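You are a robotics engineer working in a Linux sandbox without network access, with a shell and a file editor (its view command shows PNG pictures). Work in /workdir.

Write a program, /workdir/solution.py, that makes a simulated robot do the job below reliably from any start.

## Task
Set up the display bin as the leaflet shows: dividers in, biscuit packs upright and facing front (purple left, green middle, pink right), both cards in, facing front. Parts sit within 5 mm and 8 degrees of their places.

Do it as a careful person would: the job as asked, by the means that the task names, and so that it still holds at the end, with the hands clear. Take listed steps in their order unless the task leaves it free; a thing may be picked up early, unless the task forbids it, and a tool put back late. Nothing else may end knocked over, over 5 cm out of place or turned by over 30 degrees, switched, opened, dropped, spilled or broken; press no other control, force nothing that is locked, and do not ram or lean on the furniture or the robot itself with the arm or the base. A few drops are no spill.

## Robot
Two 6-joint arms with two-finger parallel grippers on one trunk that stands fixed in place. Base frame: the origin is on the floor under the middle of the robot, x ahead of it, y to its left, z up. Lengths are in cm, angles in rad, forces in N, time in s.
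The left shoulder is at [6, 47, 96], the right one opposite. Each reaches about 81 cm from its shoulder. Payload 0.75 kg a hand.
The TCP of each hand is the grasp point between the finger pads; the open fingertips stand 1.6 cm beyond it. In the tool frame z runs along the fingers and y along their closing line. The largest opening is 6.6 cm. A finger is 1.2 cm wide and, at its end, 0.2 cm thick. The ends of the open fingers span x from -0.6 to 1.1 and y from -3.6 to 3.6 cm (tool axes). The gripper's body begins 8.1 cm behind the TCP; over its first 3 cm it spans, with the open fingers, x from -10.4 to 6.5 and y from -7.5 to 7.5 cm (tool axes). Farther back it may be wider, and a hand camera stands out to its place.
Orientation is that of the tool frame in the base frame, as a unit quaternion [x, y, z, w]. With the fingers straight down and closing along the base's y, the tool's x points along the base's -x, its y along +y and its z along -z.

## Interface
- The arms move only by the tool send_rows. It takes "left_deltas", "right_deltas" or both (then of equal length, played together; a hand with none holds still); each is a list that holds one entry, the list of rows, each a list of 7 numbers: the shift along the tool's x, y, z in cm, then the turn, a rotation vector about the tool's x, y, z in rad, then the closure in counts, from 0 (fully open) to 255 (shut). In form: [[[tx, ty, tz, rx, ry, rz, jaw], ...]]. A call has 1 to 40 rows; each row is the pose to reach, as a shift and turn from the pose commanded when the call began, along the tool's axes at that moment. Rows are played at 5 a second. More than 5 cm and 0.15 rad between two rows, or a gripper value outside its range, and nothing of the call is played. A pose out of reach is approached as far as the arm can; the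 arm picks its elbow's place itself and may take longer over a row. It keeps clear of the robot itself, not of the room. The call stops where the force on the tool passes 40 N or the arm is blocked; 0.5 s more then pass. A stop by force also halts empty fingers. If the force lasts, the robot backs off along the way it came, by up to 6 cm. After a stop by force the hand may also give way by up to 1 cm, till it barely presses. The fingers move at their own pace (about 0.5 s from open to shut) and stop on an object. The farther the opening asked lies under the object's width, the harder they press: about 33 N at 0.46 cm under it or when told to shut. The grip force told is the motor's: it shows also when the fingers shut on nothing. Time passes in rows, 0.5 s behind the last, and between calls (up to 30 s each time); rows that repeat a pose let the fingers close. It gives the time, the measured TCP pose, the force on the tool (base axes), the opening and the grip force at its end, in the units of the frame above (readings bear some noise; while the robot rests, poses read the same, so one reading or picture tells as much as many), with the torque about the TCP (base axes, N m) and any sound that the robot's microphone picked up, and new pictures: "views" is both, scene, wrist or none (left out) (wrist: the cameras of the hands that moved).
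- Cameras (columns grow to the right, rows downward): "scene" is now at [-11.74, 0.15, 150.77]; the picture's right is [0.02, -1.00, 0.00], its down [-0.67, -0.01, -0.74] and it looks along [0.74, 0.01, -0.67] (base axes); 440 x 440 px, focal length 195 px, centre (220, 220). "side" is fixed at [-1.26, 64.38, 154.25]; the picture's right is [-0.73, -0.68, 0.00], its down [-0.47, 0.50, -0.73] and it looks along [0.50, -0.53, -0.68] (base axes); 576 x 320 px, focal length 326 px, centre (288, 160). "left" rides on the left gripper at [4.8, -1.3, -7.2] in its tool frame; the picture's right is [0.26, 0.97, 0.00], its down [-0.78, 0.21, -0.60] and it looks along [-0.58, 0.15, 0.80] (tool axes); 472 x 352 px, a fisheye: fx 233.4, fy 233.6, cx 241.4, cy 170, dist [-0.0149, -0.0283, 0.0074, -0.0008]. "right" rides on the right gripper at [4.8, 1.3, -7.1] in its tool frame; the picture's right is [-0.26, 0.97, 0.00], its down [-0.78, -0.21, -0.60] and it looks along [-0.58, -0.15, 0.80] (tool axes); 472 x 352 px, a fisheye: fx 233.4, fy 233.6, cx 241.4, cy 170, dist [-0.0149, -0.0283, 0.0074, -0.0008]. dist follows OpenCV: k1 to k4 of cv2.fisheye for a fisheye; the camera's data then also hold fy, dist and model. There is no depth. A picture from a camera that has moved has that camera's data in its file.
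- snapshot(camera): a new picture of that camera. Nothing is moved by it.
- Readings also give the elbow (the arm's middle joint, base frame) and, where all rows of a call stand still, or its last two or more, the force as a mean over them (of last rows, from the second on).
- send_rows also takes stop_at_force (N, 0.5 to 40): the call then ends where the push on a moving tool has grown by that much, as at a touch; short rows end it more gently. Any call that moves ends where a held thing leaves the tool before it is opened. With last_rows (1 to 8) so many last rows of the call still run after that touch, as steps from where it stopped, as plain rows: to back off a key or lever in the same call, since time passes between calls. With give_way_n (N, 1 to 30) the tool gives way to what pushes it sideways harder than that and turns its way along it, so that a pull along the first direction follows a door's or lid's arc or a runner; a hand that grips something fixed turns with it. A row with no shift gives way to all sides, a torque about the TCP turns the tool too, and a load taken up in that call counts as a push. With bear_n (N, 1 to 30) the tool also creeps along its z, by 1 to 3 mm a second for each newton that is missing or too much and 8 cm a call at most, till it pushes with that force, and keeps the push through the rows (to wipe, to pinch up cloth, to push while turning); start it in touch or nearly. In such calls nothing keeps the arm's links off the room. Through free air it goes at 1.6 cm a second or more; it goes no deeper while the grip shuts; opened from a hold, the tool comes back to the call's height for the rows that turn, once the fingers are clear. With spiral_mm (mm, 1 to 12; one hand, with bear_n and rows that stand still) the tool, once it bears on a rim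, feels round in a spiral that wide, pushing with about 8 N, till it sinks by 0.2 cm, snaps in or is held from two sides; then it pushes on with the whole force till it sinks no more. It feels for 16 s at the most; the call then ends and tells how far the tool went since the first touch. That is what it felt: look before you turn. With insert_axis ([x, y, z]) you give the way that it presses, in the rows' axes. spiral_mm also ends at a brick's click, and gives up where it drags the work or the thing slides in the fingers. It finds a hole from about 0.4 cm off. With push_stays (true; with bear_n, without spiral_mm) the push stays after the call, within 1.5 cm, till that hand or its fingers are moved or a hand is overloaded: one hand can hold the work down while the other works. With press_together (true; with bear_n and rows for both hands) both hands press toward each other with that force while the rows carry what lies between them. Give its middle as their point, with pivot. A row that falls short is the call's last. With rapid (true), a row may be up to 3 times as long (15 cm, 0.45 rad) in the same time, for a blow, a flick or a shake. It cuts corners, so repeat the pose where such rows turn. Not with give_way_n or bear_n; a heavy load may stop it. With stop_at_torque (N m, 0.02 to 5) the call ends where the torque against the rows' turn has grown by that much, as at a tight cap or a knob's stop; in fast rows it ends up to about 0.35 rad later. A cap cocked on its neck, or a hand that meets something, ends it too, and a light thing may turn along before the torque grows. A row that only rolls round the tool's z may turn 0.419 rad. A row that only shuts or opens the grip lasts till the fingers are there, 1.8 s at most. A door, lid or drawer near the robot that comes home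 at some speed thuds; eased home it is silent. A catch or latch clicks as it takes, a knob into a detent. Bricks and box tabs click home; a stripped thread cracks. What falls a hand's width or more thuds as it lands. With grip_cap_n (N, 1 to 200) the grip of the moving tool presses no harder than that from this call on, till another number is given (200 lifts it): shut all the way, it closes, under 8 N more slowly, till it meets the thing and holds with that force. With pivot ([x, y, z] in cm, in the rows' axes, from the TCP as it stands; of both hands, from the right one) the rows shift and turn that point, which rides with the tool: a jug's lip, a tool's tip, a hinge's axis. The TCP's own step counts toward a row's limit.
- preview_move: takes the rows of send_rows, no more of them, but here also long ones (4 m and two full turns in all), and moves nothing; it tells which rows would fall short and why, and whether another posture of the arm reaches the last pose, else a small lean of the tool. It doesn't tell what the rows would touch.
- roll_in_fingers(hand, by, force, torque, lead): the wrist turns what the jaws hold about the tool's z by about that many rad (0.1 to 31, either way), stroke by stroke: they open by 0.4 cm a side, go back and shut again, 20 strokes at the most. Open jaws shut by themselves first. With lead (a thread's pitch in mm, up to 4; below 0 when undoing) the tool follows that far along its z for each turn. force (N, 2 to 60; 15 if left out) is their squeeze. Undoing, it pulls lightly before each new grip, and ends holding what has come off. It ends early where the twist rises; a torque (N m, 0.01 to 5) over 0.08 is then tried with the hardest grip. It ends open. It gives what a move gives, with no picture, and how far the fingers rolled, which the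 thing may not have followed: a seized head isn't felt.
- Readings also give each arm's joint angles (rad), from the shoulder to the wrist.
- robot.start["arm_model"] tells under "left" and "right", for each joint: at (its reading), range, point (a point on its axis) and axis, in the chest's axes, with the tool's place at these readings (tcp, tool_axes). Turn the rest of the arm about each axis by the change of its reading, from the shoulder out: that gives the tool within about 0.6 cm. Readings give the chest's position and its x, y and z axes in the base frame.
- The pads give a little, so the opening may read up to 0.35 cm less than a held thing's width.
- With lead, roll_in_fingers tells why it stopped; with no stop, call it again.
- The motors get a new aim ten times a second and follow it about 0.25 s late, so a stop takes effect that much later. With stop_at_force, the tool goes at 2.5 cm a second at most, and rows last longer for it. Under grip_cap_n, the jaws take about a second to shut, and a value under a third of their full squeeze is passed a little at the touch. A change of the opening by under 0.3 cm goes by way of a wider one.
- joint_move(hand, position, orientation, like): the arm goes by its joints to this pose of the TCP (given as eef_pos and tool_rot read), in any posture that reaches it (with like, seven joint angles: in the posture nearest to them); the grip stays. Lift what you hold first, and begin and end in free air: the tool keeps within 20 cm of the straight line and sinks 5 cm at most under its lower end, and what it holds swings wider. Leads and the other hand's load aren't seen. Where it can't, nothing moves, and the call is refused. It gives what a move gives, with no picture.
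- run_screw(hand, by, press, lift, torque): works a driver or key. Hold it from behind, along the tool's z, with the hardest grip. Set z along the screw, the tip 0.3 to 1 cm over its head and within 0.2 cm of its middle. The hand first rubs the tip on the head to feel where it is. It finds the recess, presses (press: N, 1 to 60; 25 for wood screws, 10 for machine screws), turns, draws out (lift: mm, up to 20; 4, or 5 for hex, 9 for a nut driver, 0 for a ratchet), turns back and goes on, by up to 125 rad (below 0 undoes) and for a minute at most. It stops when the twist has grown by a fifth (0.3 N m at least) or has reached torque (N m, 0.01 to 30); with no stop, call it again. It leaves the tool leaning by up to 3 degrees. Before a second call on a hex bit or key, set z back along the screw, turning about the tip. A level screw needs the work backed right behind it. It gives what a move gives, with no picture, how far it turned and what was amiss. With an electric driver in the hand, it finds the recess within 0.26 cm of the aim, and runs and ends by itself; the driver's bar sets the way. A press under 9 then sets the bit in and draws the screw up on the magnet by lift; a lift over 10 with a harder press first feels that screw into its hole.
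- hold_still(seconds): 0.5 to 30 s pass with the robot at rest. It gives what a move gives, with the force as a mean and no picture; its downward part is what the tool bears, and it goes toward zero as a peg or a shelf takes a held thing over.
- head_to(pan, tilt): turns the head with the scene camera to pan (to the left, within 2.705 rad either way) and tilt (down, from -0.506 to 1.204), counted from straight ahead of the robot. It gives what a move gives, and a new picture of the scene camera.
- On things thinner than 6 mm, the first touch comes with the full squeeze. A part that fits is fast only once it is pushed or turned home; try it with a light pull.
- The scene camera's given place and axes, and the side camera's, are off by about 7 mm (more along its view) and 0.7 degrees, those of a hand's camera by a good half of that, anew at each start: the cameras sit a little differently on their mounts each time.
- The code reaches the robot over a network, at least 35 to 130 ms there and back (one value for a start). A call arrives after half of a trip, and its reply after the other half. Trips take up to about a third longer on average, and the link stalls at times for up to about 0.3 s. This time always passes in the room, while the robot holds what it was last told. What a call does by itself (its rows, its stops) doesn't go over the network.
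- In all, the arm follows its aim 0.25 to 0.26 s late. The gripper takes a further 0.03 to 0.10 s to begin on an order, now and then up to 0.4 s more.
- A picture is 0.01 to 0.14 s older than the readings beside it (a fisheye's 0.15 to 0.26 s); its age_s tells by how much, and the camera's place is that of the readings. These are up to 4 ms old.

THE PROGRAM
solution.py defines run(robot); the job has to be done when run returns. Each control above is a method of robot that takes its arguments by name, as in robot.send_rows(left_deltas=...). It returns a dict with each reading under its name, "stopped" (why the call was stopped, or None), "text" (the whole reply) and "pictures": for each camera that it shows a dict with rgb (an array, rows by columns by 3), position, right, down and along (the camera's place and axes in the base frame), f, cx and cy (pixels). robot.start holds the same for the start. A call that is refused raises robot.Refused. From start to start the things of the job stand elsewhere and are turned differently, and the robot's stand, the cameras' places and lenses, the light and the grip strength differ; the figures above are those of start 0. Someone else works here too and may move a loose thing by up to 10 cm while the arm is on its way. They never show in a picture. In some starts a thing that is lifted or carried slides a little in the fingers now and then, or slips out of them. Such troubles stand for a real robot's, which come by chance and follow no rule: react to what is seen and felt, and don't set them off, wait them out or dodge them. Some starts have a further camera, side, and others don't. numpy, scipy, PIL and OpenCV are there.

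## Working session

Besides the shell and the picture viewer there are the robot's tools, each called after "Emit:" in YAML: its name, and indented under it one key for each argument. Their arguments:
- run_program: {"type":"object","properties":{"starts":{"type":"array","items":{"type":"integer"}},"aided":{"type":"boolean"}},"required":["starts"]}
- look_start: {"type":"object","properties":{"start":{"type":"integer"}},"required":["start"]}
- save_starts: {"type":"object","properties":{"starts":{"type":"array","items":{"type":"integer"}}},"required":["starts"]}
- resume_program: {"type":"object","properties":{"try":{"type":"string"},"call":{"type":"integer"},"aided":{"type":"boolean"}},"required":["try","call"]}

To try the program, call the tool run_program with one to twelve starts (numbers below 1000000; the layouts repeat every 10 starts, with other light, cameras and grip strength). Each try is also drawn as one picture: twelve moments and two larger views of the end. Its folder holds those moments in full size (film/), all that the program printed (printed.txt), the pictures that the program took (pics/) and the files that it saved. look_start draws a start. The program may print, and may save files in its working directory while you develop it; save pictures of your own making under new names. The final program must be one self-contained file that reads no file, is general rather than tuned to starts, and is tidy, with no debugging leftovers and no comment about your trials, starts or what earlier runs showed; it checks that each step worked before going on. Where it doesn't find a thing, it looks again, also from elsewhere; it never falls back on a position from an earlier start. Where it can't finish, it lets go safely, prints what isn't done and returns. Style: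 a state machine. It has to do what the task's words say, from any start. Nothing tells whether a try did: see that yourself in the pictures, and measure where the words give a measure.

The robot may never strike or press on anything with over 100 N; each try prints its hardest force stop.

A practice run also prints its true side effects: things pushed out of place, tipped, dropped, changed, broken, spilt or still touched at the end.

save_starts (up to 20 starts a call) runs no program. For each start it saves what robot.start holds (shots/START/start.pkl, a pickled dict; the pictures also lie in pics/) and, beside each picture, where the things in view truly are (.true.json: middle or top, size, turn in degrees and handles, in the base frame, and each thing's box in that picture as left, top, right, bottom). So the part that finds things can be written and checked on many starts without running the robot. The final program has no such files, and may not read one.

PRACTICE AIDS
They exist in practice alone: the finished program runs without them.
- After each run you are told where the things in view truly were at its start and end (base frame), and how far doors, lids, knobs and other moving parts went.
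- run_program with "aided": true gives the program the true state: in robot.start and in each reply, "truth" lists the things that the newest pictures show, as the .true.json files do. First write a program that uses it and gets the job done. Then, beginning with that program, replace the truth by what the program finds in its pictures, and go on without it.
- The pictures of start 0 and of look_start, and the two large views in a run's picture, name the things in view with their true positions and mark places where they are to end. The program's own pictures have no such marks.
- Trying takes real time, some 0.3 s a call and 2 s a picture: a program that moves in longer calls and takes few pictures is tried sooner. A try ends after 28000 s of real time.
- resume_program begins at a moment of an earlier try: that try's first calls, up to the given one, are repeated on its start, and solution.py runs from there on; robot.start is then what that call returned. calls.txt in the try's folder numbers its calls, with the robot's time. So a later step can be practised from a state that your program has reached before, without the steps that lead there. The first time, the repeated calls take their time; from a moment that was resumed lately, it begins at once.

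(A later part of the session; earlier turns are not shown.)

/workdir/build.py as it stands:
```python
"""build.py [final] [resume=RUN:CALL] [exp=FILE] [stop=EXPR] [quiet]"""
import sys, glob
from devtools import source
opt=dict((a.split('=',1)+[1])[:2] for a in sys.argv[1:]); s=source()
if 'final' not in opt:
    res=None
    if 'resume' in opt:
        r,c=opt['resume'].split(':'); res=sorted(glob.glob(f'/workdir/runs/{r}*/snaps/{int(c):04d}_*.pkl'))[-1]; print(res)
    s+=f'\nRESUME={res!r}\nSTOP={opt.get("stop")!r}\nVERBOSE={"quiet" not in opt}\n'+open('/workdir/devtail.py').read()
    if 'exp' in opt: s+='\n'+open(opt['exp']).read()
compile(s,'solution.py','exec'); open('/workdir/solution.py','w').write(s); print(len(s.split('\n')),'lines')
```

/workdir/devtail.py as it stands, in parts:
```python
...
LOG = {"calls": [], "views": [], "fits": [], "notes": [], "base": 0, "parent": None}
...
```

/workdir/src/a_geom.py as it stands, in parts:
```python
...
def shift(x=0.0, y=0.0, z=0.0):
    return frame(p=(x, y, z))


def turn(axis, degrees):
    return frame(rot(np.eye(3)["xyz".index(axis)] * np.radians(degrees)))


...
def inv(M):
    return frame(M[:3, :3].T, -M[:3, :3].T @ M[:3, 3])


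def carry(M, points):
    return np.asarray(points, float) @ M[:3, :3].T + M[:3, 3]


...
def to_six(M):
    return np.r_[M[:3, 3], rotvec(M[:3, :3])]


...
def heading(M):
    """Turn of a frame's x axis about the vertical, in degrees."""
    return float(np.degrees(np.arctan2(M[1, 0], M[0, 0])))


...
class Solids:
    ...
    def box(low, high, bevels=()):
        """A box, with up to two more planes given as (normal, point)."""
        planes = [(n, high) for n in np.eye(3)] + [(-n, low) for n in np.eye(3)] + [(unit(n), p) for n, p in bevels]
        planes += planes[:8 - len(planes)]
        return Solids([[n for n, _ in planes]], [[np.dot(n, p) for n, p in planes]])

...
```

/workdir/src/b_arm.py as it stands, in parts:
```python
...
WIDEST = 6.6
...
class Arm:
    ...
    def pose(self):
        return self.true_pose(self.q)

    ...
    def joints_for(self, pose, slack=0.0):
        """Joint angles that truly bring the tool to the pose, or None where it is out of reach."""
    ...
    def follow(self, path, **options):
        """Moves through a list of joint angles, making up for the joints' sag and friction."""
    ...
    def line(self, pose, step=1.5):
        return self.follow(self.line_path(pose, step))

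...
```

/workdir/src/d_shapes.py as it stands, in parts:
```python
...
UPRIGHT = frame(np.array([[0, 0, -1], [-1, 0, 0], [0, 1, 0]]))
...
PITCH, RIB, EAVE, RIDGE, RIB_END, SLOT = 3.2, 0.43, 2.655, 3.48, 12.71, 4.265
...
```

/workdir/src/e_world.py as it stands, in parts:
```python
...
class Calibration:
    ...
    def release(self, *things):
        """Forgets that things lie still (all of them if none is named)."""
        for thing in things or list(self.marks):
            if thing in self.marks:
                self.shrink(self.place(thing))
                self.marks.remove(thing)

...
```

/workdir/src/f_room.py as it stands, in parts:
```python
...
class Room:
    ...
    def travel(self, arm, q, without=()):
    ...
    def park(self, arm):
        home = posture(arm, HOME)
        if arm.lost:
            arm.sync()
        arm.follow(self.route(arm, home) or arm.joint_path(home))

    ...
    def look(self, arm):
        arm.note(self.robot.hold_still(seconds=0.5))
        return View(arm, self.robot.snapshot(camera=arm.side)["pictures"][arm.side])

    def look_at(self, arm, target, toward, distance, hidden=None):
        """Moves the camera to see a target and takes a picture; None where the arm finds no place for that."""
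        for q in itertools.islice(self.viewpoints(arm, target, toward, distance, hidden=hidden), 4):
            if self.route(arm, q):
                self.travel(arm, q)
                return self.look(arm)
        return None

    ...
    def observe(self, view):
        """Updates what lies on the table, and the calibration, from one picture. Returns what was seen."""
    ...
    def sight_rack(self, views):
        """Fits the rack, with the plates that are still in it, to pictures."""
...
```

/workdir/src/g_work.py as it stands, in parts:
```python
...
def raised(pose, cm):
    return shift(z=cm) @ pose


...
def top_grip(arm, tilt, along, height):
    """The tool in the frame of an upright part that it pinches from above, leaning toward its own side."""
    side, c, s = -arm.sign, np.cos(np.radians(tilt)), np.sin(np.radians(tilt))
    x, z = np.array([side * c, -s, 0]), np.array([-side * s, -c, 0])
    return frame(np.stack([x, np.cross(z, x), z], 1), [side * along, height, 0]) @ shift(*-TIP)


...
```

View /workdir/v/a.png

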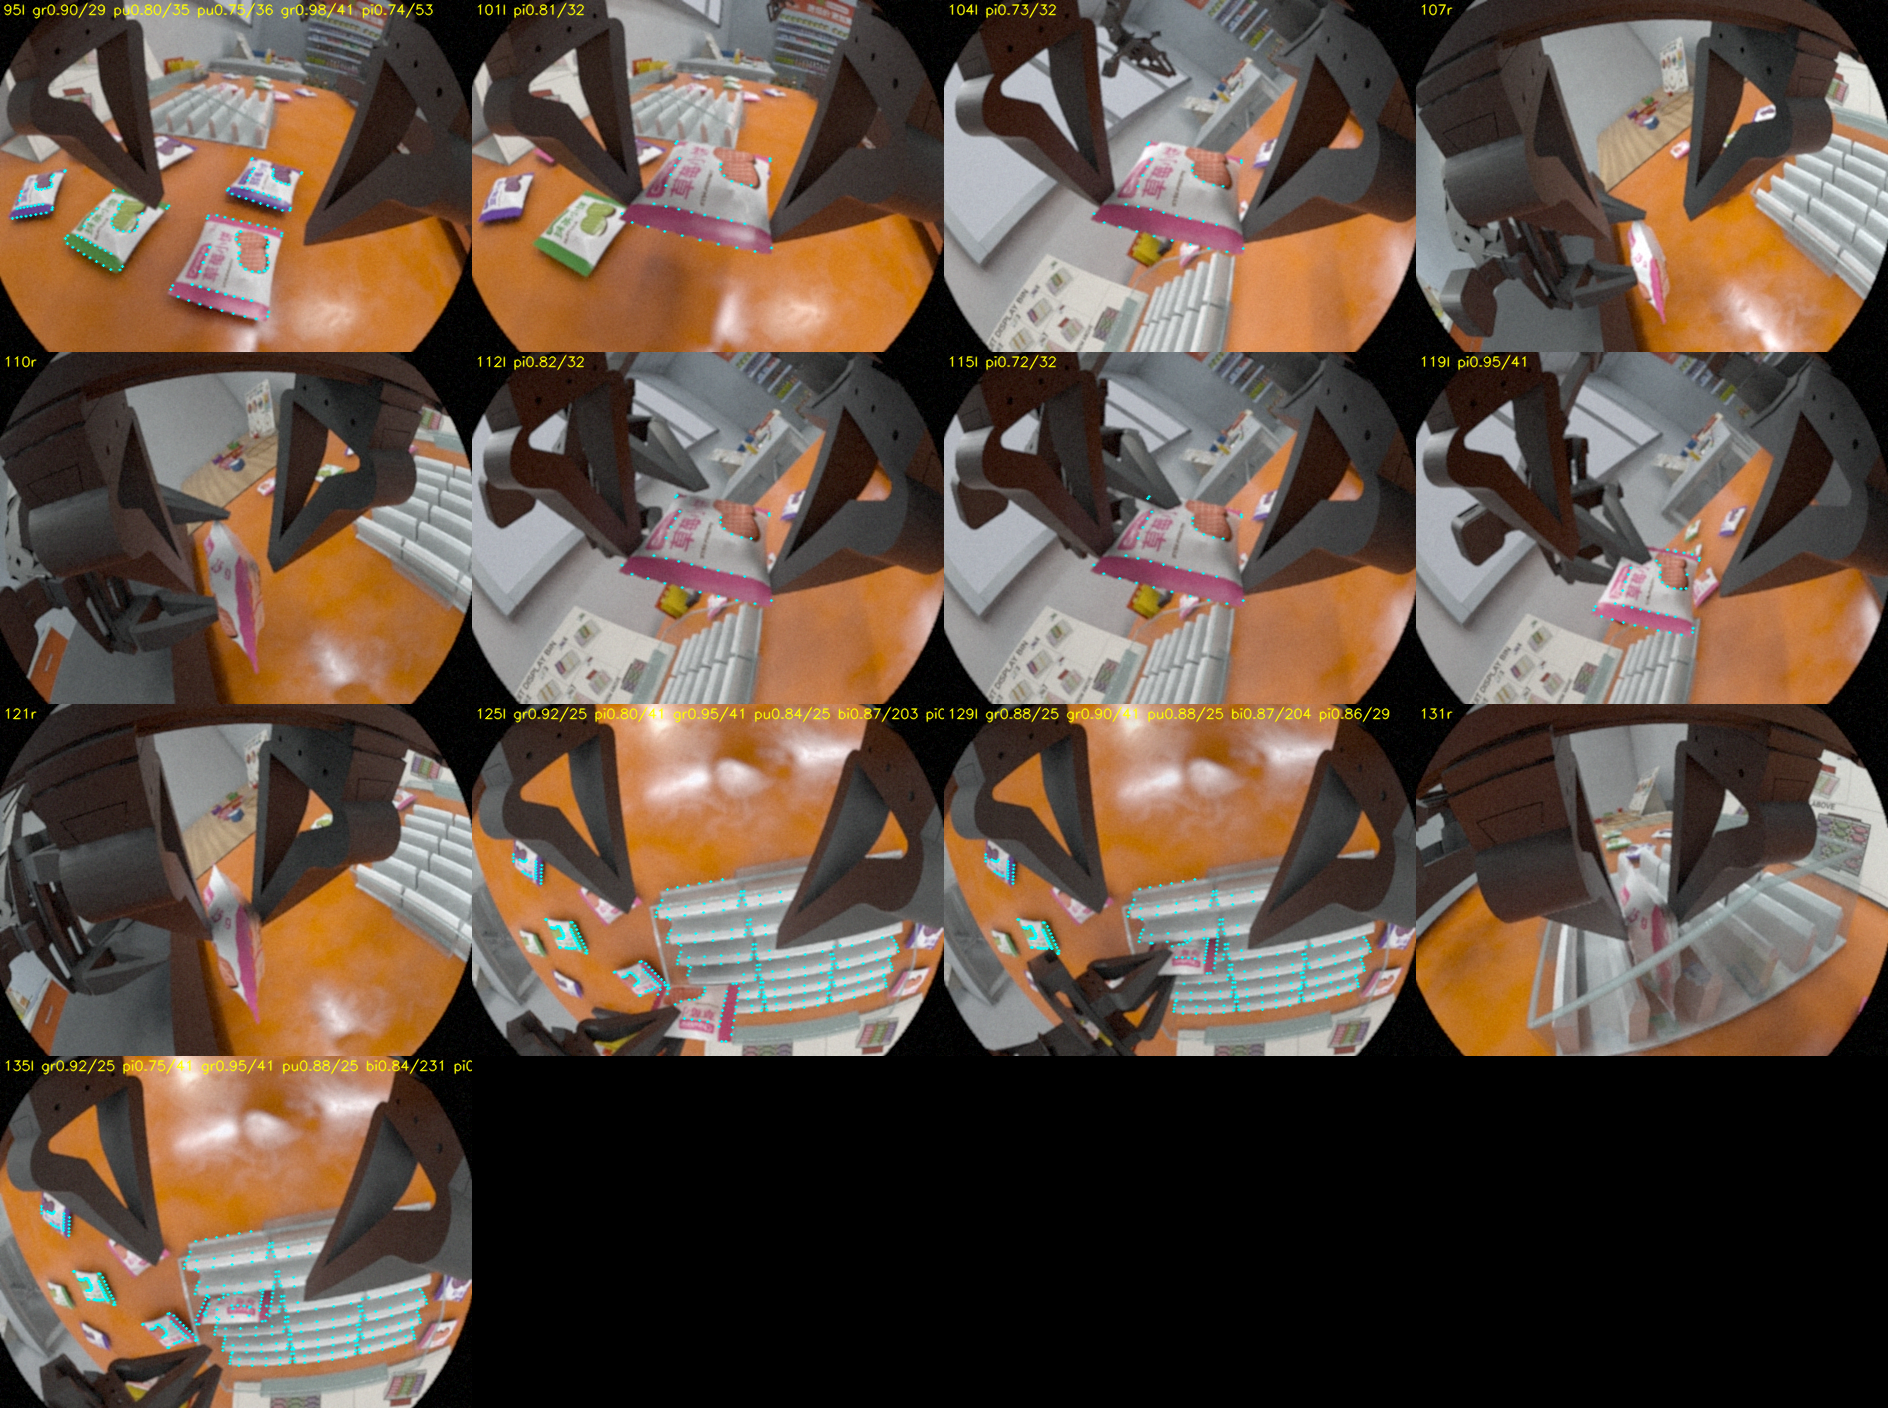

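```bash
cd /workdir
cat > exp_lib.py <<'E'
def err(arm, pose):
    d = to_six(inv(pose) @ arm.pose); return "err %s mm %s deg F %s" % ((10 * (arm.pose - pose)[:3, 3]).round(1), np.degrees(d[3:]).round(1), arm.robot.last.get(arm.side + "_wrist_force"))
def leaning(point, degrees, tilt, corner=(0.75, 0, 1.62)):
    return shift(*point) @ turn("z", degrees) @ turn("y", 180 - tilt) @ shift(*np.negative(corner))
def radial(arm, p): return np.degrees(np.arctan2(p[1] - arm.shoulder[1], p[0] - arm.shoulder[0]))
E
cat exp_lib.py > exp_b.py; cat >> exp_b.py <<'E'
def drag(room, pack, cm, press):
    arm = room.left if pack.pose[1, 3] > 0 else room.right
    a = radial(arm, pack.pose[:3, 3]); arm.opening = 2.5
    def grip():
        for tilt in range(10, 50, 4):
            G = leaning([*pack.pose[:2, 3], room.table + 2.08], a, tilt)
            if arm.joints_for(raised(G, -press)) is not None and arm.joints_for(raised(G, 5)) is not None: print("tilt", tilt); return G
    room.travel(arm, arm.joints_for(raised(grip(), 5)))
    print("seen", pack in room.observe(room.look(arm)), pack.pose[:2, 3], heading(pack.pose))
    G = grip(); room.calibration.release(pack)
    arm.line(raised(G, 1)); print(err(arm, raised(G, 1)))
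    arm.line(raised(G, -press), 0.5); print("pressed", err(arm, G)); room.look(arm)
    move = shift(-cm * np.cos(np.radians(a)), -cm * np.sin(np.radians(a)))
    arm.line(move @ raised(G, -press), 0.7); print("pulled", err(arm, move @ G)); room.look(arm)
    arm.line(move @ raised(G, 6)); pack.pose = move @ pack.pose; print("expect", pack.pose[:2, 3])
    print("seen", pack in room.observe(room.look(arm)), pack.pose[:2, 3], heading(pack.pose))
def experiment(job):
    room = job.room; B = room.bin.pose; arm = room.right
    near = lambda x, y: min(room.packs, key=lambda p: np.hypot(*(p.pose[:2, 3] - [x, y])))
    drag(room, near(77, 39), 13, 0.6)
    room.park(room.left)
    # pull the bin
    G = B @ shift(-1.5 * PITCH, 0, 0) @ UPRIGHT @ top_grip(arm, 30, 0, 1.6)
    arm.opening = 2.0
    room.travel(arm, arm.joints_for(raised(G, 7))); room.observe(room.look(arm))
    G = room.bin.pose @ shift(-1.5 * PITCH, 0, 0) @ UPRIGHT @ top_grip(arm, 30, 0, 1.6)
    arm.line(raised(G, 2.5)); arm.line(G, 0.7); print("rib", err(arm, G), arm.grip(0, 20), err(arm, G))
    room.calibration.release(room.bin)
    move = shift(-9, 0.5)
    arm.line(move @ G, 0.6); print("pulled", err(arm, move @ G)); room.look(arm)
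    room.bin.pose = arm.pose @ inv(G) @ room.bin.pose
    arm.grip(2.0); arm.line(raised(arm.pose, 7)); arm.opening = WIDEST
    print("expect", room.bin.pose[:2, 3], heading(room.bin.pose))
    for p, t, d in (((0, -3, 2), (-.5, -.5, 1), 22), ((10, -3, 7), (-.6, -.3, 1), 15), ((10, -7, 6), (0, -1, .5), 14), ((10, -4, 7), (0, -.4, 1), 13), ((10, -6, 6), (.5, -1, .7), 15),
                    ((-10, -2, 3), (-.1, -.3, 1), 13), ((-10, -4, 2), (0, -1, .6), 15), ((-10, -1, 2), (-1, -.4, .8), 15)):
        view = room.look_at(arm, carry(room.bin.pose, p), t, d)
        if view: print(view.number, [t.kind for t in room.observe(view)], room.bin.pose[:2, 3], heading(room.bin.pose)); LOG["notes"].append((view.number, inv(room.bin.pose) @ view.pose))
    # pull the rack
    arm.opening = 0.0
    def hook(tilt): return room.rack.pose @ leaning([-1.5 + 0.15 + 1.55, 0, 6.7 - min(2, 1.45 / np.tan(np.radians(tilt + 12)))], 0, tilt)
    view = room.look_at(arm, carry(room.rack.pose, [0, 0, 4]), (-.5, -.3, 1), 22); room.observe(view)
    print(room.sight_rack([view]), room.rack.pose[:2, 3], heading(room.rack.pose))
    tilt = next(t for t in range(20, 50, 3) if arm.joints_for(hook(t)) is not None and arm.joints_for(raised(hook(t), 5)) is not None); print("tilt", tilt)
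    G = hook(tilt); room.travel(arm, arm.joints_for(raised(G, 5))); room.look(arm)
    arm.line(raised(G, 2)); arm.line(G, 0.5); print("hook", err(arm, G)); room.look(arm)
    move = room.rack.pose @ shift(-3) @ inv(room.rack.pose)
    for i in range(2):
        G = move @ G; arm.line(G, 0.5); print("pulled", err(arm, G)); room.look(arm); room.rack.pose = move @ room.rack.pose
    arm.line(raised(G, 6)); arm.opening = WIDEST
    view = room.look_at(arm, carry(room.rack.pose, [0, 0, 4]), (-.5, -.3, 1), 22); room.observe(view)
    print(room.sight_rack([view]), room.rack.pose[:2, 3], heading(room.rack.pose))
E
python build.py resume=010_start0:92 exp=exp_b.py && python fake.py
```

```text
/workdir/runs/010_start0/snaps/0092_None.pkl
1421 lines
tilt 46
seen False [77.66 38.16] -92.7207813937209
tilt 46
err [ 0. -0.  0.] mm [ 0. -0.  0.] deg F [-0.1, 0.6, 0.1]
pressed err [ 0. -0. -6.] mm [ 0. -0.  0.] deg F [-0.1, 0.6, 0.1]
Traceback (most recent call last):
  File "/workdir/solution.py", line 1351, in run
    experiment(job)
    ~~~~~~~~~~^^^^^
  File "/workdir/solution.py", line 1389, in experiment
    drag(room, near(77, 39), 13, 0.6)
    ~~~~^^^^^^^^^^^^^^^^^^^^^^^^^^^^^
  File "/workdir/solution.py", line 1383, in drag
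    arm.line(move @ raised(G, -press), 0.7); print("pulled", err(arm, move @ G)); room.look(arm)
    ~~~~~~~~^^^^^^^^^^^^^^^^^^^^^^^^^^^^^^^
  File "/workdir/solution.py", line 347, in line
    return self.follow(self.line_path(pose, step))
                       ~~~~~~~~~~~~~~^^^^^^^^^^^^
  File "/workdir/solution.py", line 343, in line_path
    raise Trouble(f"the {self.side} hand cannot reach along its way")
solution.Trouble: the left hand cannot reach along its way
table 74.18 offsets [array([ 0.9, -0.3, -0. , -4.7, -1. ,  2.2]), array([ 0.1, -0.1,  0.2, -1.6,  0.1,  0.3])]
bin [51.95 -0.58] -0.3
rack [ 73.67 -36.03] -0.7
15 packs: gr 77.7 38.2 -93 c2; pi 64.8 19.6 -105 c2; pu 64.0 31.0 -56 c2; pu 41.8 21.4 -100 c2; pu 54.4 19.5 -110 c2; gr 52.5 31.1 -95 c2; gr 52.8 47.8 -94 c2; pi 43.4 47.0 -92 c2; pi 43.2 31.6 -92 c2; pi 55.6 -22.5 -72 c2; pi 41.6 -20.3 -71 c2; gr 48.3 -48.0 -102 c2; gr 46.6 -33.3 -99 c2; pu 59.4 -44.7 -117 c2; pu 33.3 -33.7 -134 c2
calls 99 pictures 2 robot time 7.3 real 0 cpu 1
```

```bash
cd /workdir; cat >> exp_lib.py <<'E'
HOOK = (1.14, 0, -0.25)
def least_tilt(arm, point, degrees, corner, low=10):
    for tilt in range(low, 51, 2):
        G = leaning(point, degrees, tilt, corner)
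        if all(arm.joints_for(raised(G, h), -0.02) is not None for h in (-0.5, 5)): return tilt
def stroke_path(arm, a, b, degrees, corner, low=10):
    ta, tb = least_tilt(arm, a, degrees, corner, low), least_tilt(arm, b, degrees, corner, low); print("tilts", ta, tb)
    n = int(np.linalg.norm(b - a) / 0.6) + 2
    return [leaning(a + (b - a) * s, degrees, ta + (tb - ta) * s, corner) for s in np.linspace(0, 1, n)]
E
python - <<'E'
s=open('exp_b.py').read()
s=s[s.index('def drag'):]
a=s.index('    def grip():'); b=s.index('    print("seen", pack in room.observe(room.look(arm)), pack.pose[:2, 3], heading(pack.pose))\ndef exp')
s=s[:a]+'''    move = shift(-cm * np.cos(np.radians(a)), -cm * np.sin(np.radians(a)))
    def path():
        p = np.array([*pack.pose[:2, 3], room.table + 2.08 - press]); return stroke_path(arm, p, p + move[:3, 3], a, (0.75, 0, 1.62))
    room.travel(arm, arm.joints_for(raised(path()[0], 5)))
    print("seen", pack in room.observe(room.look(arm)), pack.pose[:2, 3], heading(pack.pose))
    P = path(); room.calibration.release(pack)
    arm.line(raised(P[0], 1.5)); print(err(arm, raised(P[0], 1.5)))
    arm.line(P[0], 0.5); print("pressed", err(arm, P[0])); room.look(arm)
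    arm.follow([arm.joints_for(G, 0.05) for G in P]); print("pulled", err(arm, P[-1])); room.look(arm)
    arm.opening = 2.5; arm.line(raised(P[-1], 2)); arm.opening = WIDEST; arm.line(raised(P[-1], 7)); pack.pose = move @ pack.pose; print("expect", pack.pose[:2, 3])
'''+s[b:]
s=s.replace('''    def hook(tilt): return room.rack.pose @ leaning([-1.5 + 0.15 + 1.55, 0, 6.7 - min(2, 1.45 / np.tan(np.radians(tilt + 12)))], 0, tilt)
''','')
a=s.index('    tilt = next('); b=s.index('    view = room.look_at(arm, carry(room.rack.pose, [0, 0, 4]), (-.5, -.3, 1), 22); room.observe(view)',a)
s=s[:a]+'''    arm.opening = 0.0
    P = stroke_path(arm, carry(room.rack.pose, [-1.1, 0, 6.7]), carry(room.rack.pose, [-7.5, 0, 6.7]), heading(room.rack.pose), HOOK, 20)
    room.travel(arm, arm.joints_for(raised(P[0], 5))); room.look(arm)
    arm.line(raised(P[0], 2)); arm.line(P[0], 0.5); print("hook", err(arm, P[0])); room.look(arm)
    arm.follow([arm.joints_for(G, 0.05) for G in P]); print("pulled", err(arm, P[-1])); room.look(arm)
    room.rack.pose = room.rack.pose @ shift(-6); print("expect", room.rack.pose[:2, 3])
    for t in room.stock.values(): t.pose = shift(-6) @ t.pose
    arm.line(raised(P[-1], 5)); arm.opening = WIDEST
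'''+s[b:]
s=s.replace('''    # pull the rack
    arm.opening = 0.0
''','')
open('exp_b.py','w').write(open('exp_lib.py').read()+s)
E
python build.py resume=010_start0:92 exp=exp_b.py && python fake.py
```

```text
/workdir/runs/010_start0/snaps/0092_None.pkl
1426 lines
tilts 46 10
seen False [77.66 38.16] -92.7207813937209
tilts 46 10
err [ 0. -0.  0.] mm [ 0. -0.  0.] deg F [-0.1, 0.6, 0.1]
pressed err [ 0. -0.  0.] mm [ 0. -0.  0.] deg F [-0.1, 0.6, 0.1]
pulled err [ 0. -0.  0.] mm [ 0. -0.  0.] deg F [-0.1, 0.6, 0.1]
expect [64.76 39.75]
seen False [64.76 39.75] -92.7207813937209
rib err [0. 0. 0.] mm [0. 0. 0.] deg F [-0.3, -0.6, 0.4] 2.0 err [0. 0. 0.] mm [0. 0. 0.] deg F [-0.3, -0.6, 0.4]
pulled err [0. 0. 0.] mm [0. 0. 0.] deg F [-0.3, -0.6, 0.4]
expect [42.95 -0.08] -0.30491283681627696
121 [] [42.95 -0.08] -0.30491283681627696
124 [] [42.95 -0.08] -0.30491283681627696
127 [] [42.95 -0.08] -0.30491283681627696
130 [] [42.95 -0.08] -0.30491283681627696
133 [] [42.95 -0.08] -0.30491283681627696
False [ 73.67 -36.03] -0.651835307298177
tilts 28 20
hook err [0. 0. 0.] mm [ 0. -0.  0.] deg F [-0.3, -0.6, 0.4]
pulled err [0. 0. 0.] mm [ 0. -0.  0.] deg F [-0.3, -0.6, 0.4]
expect [ 67.67 -35.96]
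False [ 67.67 -35.96] -0.651835307298177
table 74.18 offsets [array([ 0.9, -0.3, -0. , -4.7, -1. ,  2.2]), array([ 0.1, -0.1,  0.2, -1.6,  0.1,  0.3])]
bin [42.95 -0.08] -0.3
rack [ 67.67 -35.96] -0.7
15 packs: gr 64.8 39.8 -93 c1; pi 64.8 19.6 -105 c2; pu 64.0 31.0 -56 c2; pu 41.8 21.4 -100 c2; pu 54.4 19.5 -110 c2; gr 52.5 31.1 -95 c2; gr 52.8 47.8 -94 c2; pi 43.4 47.0 -92 c2; pi 43.2 31.6 -92 c2; pi 55.6 -22.5 -72 c2; pi 41.6 -20.3 -71 c2; gr 48.3 -48.0 -102 c2; gr 46.6 -33.3 -99 c2; pu 59.4 -44.7 -117 c2; pu 33.3 -33.7 -134 c2
calls 150 pictures 16 robot time 65.60000000000001 real 7 cpu 8
```

Emit:
resume_program:
  try: "010_start0"
  call: 92

```text
start 0: the program ran to its end; ended at 150 s after 3 calls; force stops 0; side effects: none; picture: runs/015_start0/film.png
truly, at the start (base frame, cm): bin divider middle [72.4, -35.4, 77.6], turned -90.0 degrees; bin divider middle [75.4, -35.4, 77.6], turned -90.0 degrees; price ticket middle [69.2, -35.5, 77.0], turned -90.0 degrees; header card middle [78.4, -35.4, 78.2], turned -90.0 degrees; blueberry biscuit pack middle [59.7, -44.3, 75.0], turned -117.0 degrees; blueberry biscuit pack middle [41.5, 21.9, 75.0], turned -100.0 degrees; blueberry biscuit pack middle [63.7, 31.8, 75.0], turned -56.0 degrees; blueberry biscuit pack middle [33.4, -33.4, 75.0], turned -134.0 degrees; blueberry biscuit pack middle [54.2, 20.1, 75.0], turned -110.0 degrees; matcha biscuit pack middle [46.8, -32.9, 75.0], turned -99.0 degrees; matcha biscuit pack middle [52.2, 31.8, 75.0], turned -94.0 degrees; matcha biscuit pack middle [48.6, -47.6, 75.0], turned -101.0 degrees; matcha biscuit pack middle [52.5, 48.5, 75.0], turned -94.0 degrees; matcha biscuit pack middle [77.4, 39.0, 75.0], turned -92.0 degrees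; strawberry biscuit pack middle [42.9, 32.2, 75.0], turned -93.0 degrees; strawberry biscuit pack middle [41.6, -19.9, 75.0], turned -70.0 degrees
truly, at the end (base frame, cm): bin divider middle [72.4, -35.4, 77.6], turned -90.0 degrees; bin divider middle [75.4, -35.4, 77.6], turned -90.0 degrees; price ticket middle [69.2, -35.5, 77.0], turned -90.0 degrees; header card middle [78.4, -35.4, 78.2], turned -90.0 degrees; blueberry biscuit pack middle [59.7, -44.3, 75.0], turned -117.0 degrees; blueberry biscuit pack middle [41.5, 21.9, 75.0], turned -100.0 degrees; blueberry biscuit pack middle [63.7, 31.8, 75.0], turned -56.0 degrees; blueberry biscuit pack middle [33.4, -33.4, 75.0], turned -134.0 degrees; blueberry biscuit pack middle [54.2, 20.1, 75.0], turned -110.0 degrees; matcha biscuit pack middle [46.8, -32.9, 75.0], turned -99.0 degrees; matcha biscuit pack middle [52.2, 31.8, 75.0], turned -94.0 degrees; matcha biscuit pack middle [48.6, -47.6, 75.0], turned -101.0 degrees; matcha biscuit pack middle [52.5, 48.5, 75.0], turned -94.0 degrees; matcha biscuit pack middle [77.4, 39.0, 75.0], turned -92.0 degrees; strawberry biscuit pack middle [42.9, 32.2, 75.0], turned -93.0 degrees; strawberry biscuit pack middle [41.6, -19.9, 75.0], turned -70.0 degrees
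tilts 46 10
seen True [77.83 38.13] -92.88196949175752
tilts None 10
Traceback (most recent call last):
  File "solution.py", line 1351, in run
    experiment(job)
    ~~~~~~~~~~^^^^^
  File "solution.py", line 1396, in experiment
    drag(room, near(77, 39), 13, 0.6)
    ~~~~^^^^^^^^^^^^^^^^^^^^^^^^^^^^^
  File "solution.py", line 1387, in drag
    P = path(); room.calibration.release(pack)
  File "solution.py", line 1384, in path
    p = np.array([*pack.pose[:2, 3], room.table + 2.08 - press]); return stroke_path(arm, p, p + move[:3, 3], a, (0.75, 0, 1.62))
                                                                         ~~~~~~~~~~~^^^^^^^^^^^^^^^^^^^^^^^^^^^^^^^^^^^^^^^^^^^^^
  File "solution.py", line 1378, in stroke_path
    return [leaning(a + (b - a) * s, degrees, ta + (tb - ta) * s, corner) for s in np.linspace(0, 1, n)]
                                                    ~~~^~~~
TypeError: unsupported operand type(s) for -: 'int' and 'NoneType'
table 74.15 offsets [array([ 1. , -0.2, -0.1, -4.8, -1. ,  2.2]), array([ 0.1, -0.1,  0.2, -1.6,  0.1,  0.3])]
bin [51.99 -0.59] -0.3
rack [ 73.67 -36.03] -0.7
15 packs: gr 77.8 38.1 -93 c2; pi 64.9 19.5 -105 c2; pu 64.1 31.0 -56 c2; pu 41.8 21.3 -100 c2; pu 54.5 19.5 -110 c2; gr 52.6 31.1 -95 c2; gr 52.9 47.8 -94 c2; pi 43.5 47.0 -92 c2; pi 43.3 31.6 -92 c2; pi 55.6 -22.5 -72 c2; pi 41.6 -20.3 -71 c2; gr 48.4 -48.0 -102 c2; gr 46.7 -33.3 -99 c2; pu 59.4 -44.8 -117 c2; pu 33.3 -33.7 -134 c2
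calls 95 pictures 1 robot time 150.3 real 3 cpu 1
```

```bash
cd /workdir; sed -i 's/room.table + 2.08 - press\]); return/room.table + 2.08 - press]) + move[:3, 3] \/ cm * 1.2; return/' exp_b.py; python build.py resume=010_start0:92 exp=exp_b.py && python fake.py | head -3
```

```text
/workdir/runs/010_start0/snaps/0092_None.pkl
1426 lines
tilts 40 10
seen False [77.66 38.16] -92.7207813937209
tilts 40 10
```

Emit:
resume_program:
  try: "010_start0"
  call: 92

```text
start 0: the program ran to its end; ended at 237 s after 58 calls; force stops 0; side effects: none; picture: runs/016_start0/film.png
truly, at the start (base frame, cm): bin divider middle [72.4, -35.4, 77.6], turned -90.0 degrees; bin divider middle [75.4, -35.4, 77.6], turned -90.0 degrees; price ticket middle [69.2, -35.5, 77.0], turned -90.0 degrees; header card middle [78.4, -35.4, 78.2], turned -90.0 degrees; blueberry biscuit pack middle [59.7, -44.3, 75.0], turned -117.0 degrees; blueberry biscuit pack middle [41.5, 21.9, 75.0], turned -100.0 degrees; blueberry biscuit pack middle [63.7, 31.8, 75.0], turned -56.0 degrees; blueberry biscuit pack middle [33.4, -33.4, 75.0], turned -134.0 degrees; blueberry biscuit pack middle [54.2, 20.1, 75.0], turned -110.0 degrees; matcha biscuit pack middle [46.8, -32.9, 75.0], turned -99.0 degrees; matcha biscuit pack middle [52.2, 31.8, 75.0], turned -94.0 degrees; matcha biscuit pack middle [48.6, -47.6, 75.0], turned -101.0 degrees; matcha biscuit pack middle [52.5, 48.5, 75.0], turned -94.0 degrees; matcha biscuit pack middle [77.4, 39.0, 75.0], turned -92.0 degrees; strawberry biscuit pack middle [42.9, 32.2, 75.0], turned -93.0 degrees; strawberry biscuit pack middle [41.6, -19.9, 75.0], turned -70.0 degrees
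truly, at the end (base frame, cm): bin divider middle [67.1, -35.6, 77.6], turned -91.0 degrees; bin divider middle [70.6, -35.7, 77.6], turned -91.0 degrees; price ticket middle [64.2, -35.5, 77.0], turned -91.0 degrees; header card middle [73.7, -35.8, 78.2], turned -91.0 degrees; blueberry biscuit pack middle [59.3, -44.6, 75.0], turned -120.0 degrees; blueberry biscuit pack middle [41.5, 21.9, 75.0], turned -100.0 degrees; blueberry biscuit pack middle [63.7, 31.8, 75.0], turned -56.0 degrees; blueberry biscuit pack middle [33.4, -33.4, 75.0], turned -134.0 degrees; blueberry biscuit pack middle [54.2, 20.1, 75.0], turned -110.0 degrees; matcha biscuit pack middle [46.8, -32.9, 75.0], turned -99.0 degrees; matcha biscuit pack middle [52.2, 31.8, 75.0], turned -94.0 degrees; matcha biscuit pack middle [48.6, -47.6, 75.0], turned -101.0 degrees; matcha biscuit pack middle [52.5, 48.5, 75.0], turned -94.0 degrees; matcha biscuit pack middle [77.3, 38.9, 75.0], turned -93.0 degrees; strawberry biscuit pack middle [42.9, 32.2, 75.0], turned -93.0 degrees; strawberry biscuit pack middle [41.6, -19.9, 75.0], turned -70.0 degrees
tilts 40 10
seen True [77.82 38.13] -92.8156674050814
tilts 42 10
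err [-1.  -0.2  0.6] mm [ 0. -0. -0.] deg F [0.0, 0.0, 1.7]
pressed err [ 2.5 -1.7  7.6] mm [ 0.2 -0.8  0.1] deg F [-7.6, 0.8, 4.8]
pulled err [-0.4 -0.6 -1. ] mm [-0.1 -0.  -0. ] deg F [6.8, -1.3, -2.9]
expect [64.92 39.72]
seen False [64.92 39.72] -92.8156674050814
rib err [-4.3 -1.  -3.2] mm [-0.6  0.5 -0.1] deg F [-4.1, -3.4, 3.2] 1.07 err [-2.3 -0.7 -2.8] mm [-0.2  0.3  0.7] deg F [-2.1, -2.3, 1.4]
pulled err [ 9.  -6.5 -2.6] mm [0.6 0.3 1.6] deg F [8.1, 5.5, -4.1]
expect [43.84 -0.86] -1.9751961957086022
121 ['bin'] [43.64 -0.63] 1.8217500597205174
124 ['pink', 'pink'] [43.62 -0.61] 1.809183313774594
127 [] [43.62 -0.61] 1.809183313774594
130 [] [43.62 -0.61] 1.809183313774594
133 [] [43.62 -0.61] 1.809183313774594
True [ 73.52 -36.16] -1.3409513286049513
tilts 28 20
hook err [-0.2  0.   1. ] mm [ 0.1 -0.  -0.1] deg F [1.6, -0.2, 2.3]
pulled err [ 3.5 -4.   6. ] mm [ 0.2 -1.2  0.7] deg F [9.1, 1.0, 0.3]
expect [ 67.52 -36.02]
False [ 67.52 -36.02] -1.3409513286049513
table 74.16 offsets [array([ 1. , -0.2, -0.1, -4.8, -1. ,  2.2]), array([ 0.1,  0. ,  0.1, -1.6,  0.1,  0.4])]
bin [43.62 -0.61] 1.8
rack [ 67.52 -36.02] -1.3
16 packs: gr 64.9 39.7 -93 c1; pi 64.8 19.6 -106 c2; pu 64.1 31.1 -56 c2; pu 41.8 21.4 -100 c2; pu 54.5 19.5 -110 c2; gr 52.6 31.1 -95 c2; gr 52.9 47.8 -94 c2; pi 43.5 47.0 -92 c2; pi 43.2 31.6 -92 c2; pi 55.6 -22.4 -72 c2; pi 41.7 -20.3 -71 c2; gr 48.4 -48.0 -102 c2; gr 46.7 -33.3 -99 c2; pu 59.5 -44.7 -117 c2; pu 33.4 -33.7 -134 c2; gr 77.7 38.0 -93 c1
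calls 150 pictures 16 robot time 237.2 real 54 cpu 7
```

```bash
cd /workdir; ls; wc -l src/*.py *.py
```

```text
an1.py
an10.py
an2.py
an3.py
an4.py
an5.py
an6.py
an7.py
an8.py
an9.py
ba.py
ba2.py
ba3.pkl
ba3.py
base_explore.py
build.py
cover.py
cover2.py
devtail.py
devtools.py
dv.py
edge0.py
exp1.py
exp_a.py
exp_b.py
exp_lib.py
fake.py
finger.pkl
fitfinger.py
hyst.pkl
mont.py
pics
runs
shots
show.py
solution.py
src
start0
t1.py
t2.py
t3.py
t4.py
t5.py
up.py
v
   144 src/a_geom.py
   226 src/b_arm.py
   186 src/c_vision.py
   247 src/d_shapes.py
   146 src/e_world.py
   230 src/f_room.py
    28 src/g_work.py
    49 src/h_job.py
     9 an1.py
    12 an10.py
    40 an2.py
    31 an3.py
    11 an4.py
    10 an5.py
    23 an6.py
    24 an7.py
    28 an8.py
    30 an9.py
    50 ba.py
    85 ba2.py
    34 ba3.py
    79 base_explore.py
    11 build.py
    18 cover.py
    24 cover2.py
   103 devtail.py
    25 devtools.py
    60 dv.py
    69 edge0.py
    33 exp1.py
    66 exp_a.py
    61 exp_b.py
    14 exp_lib.py
    25 fake.py
    48 fitfinger.py
    17 mont.py
    44 show.py
  1425 solution.py
    37 t1.py
    11 t2.py
     9 t3.py
    27 t4.py
    20 t5.py
     9 up.py
  3878 total
```

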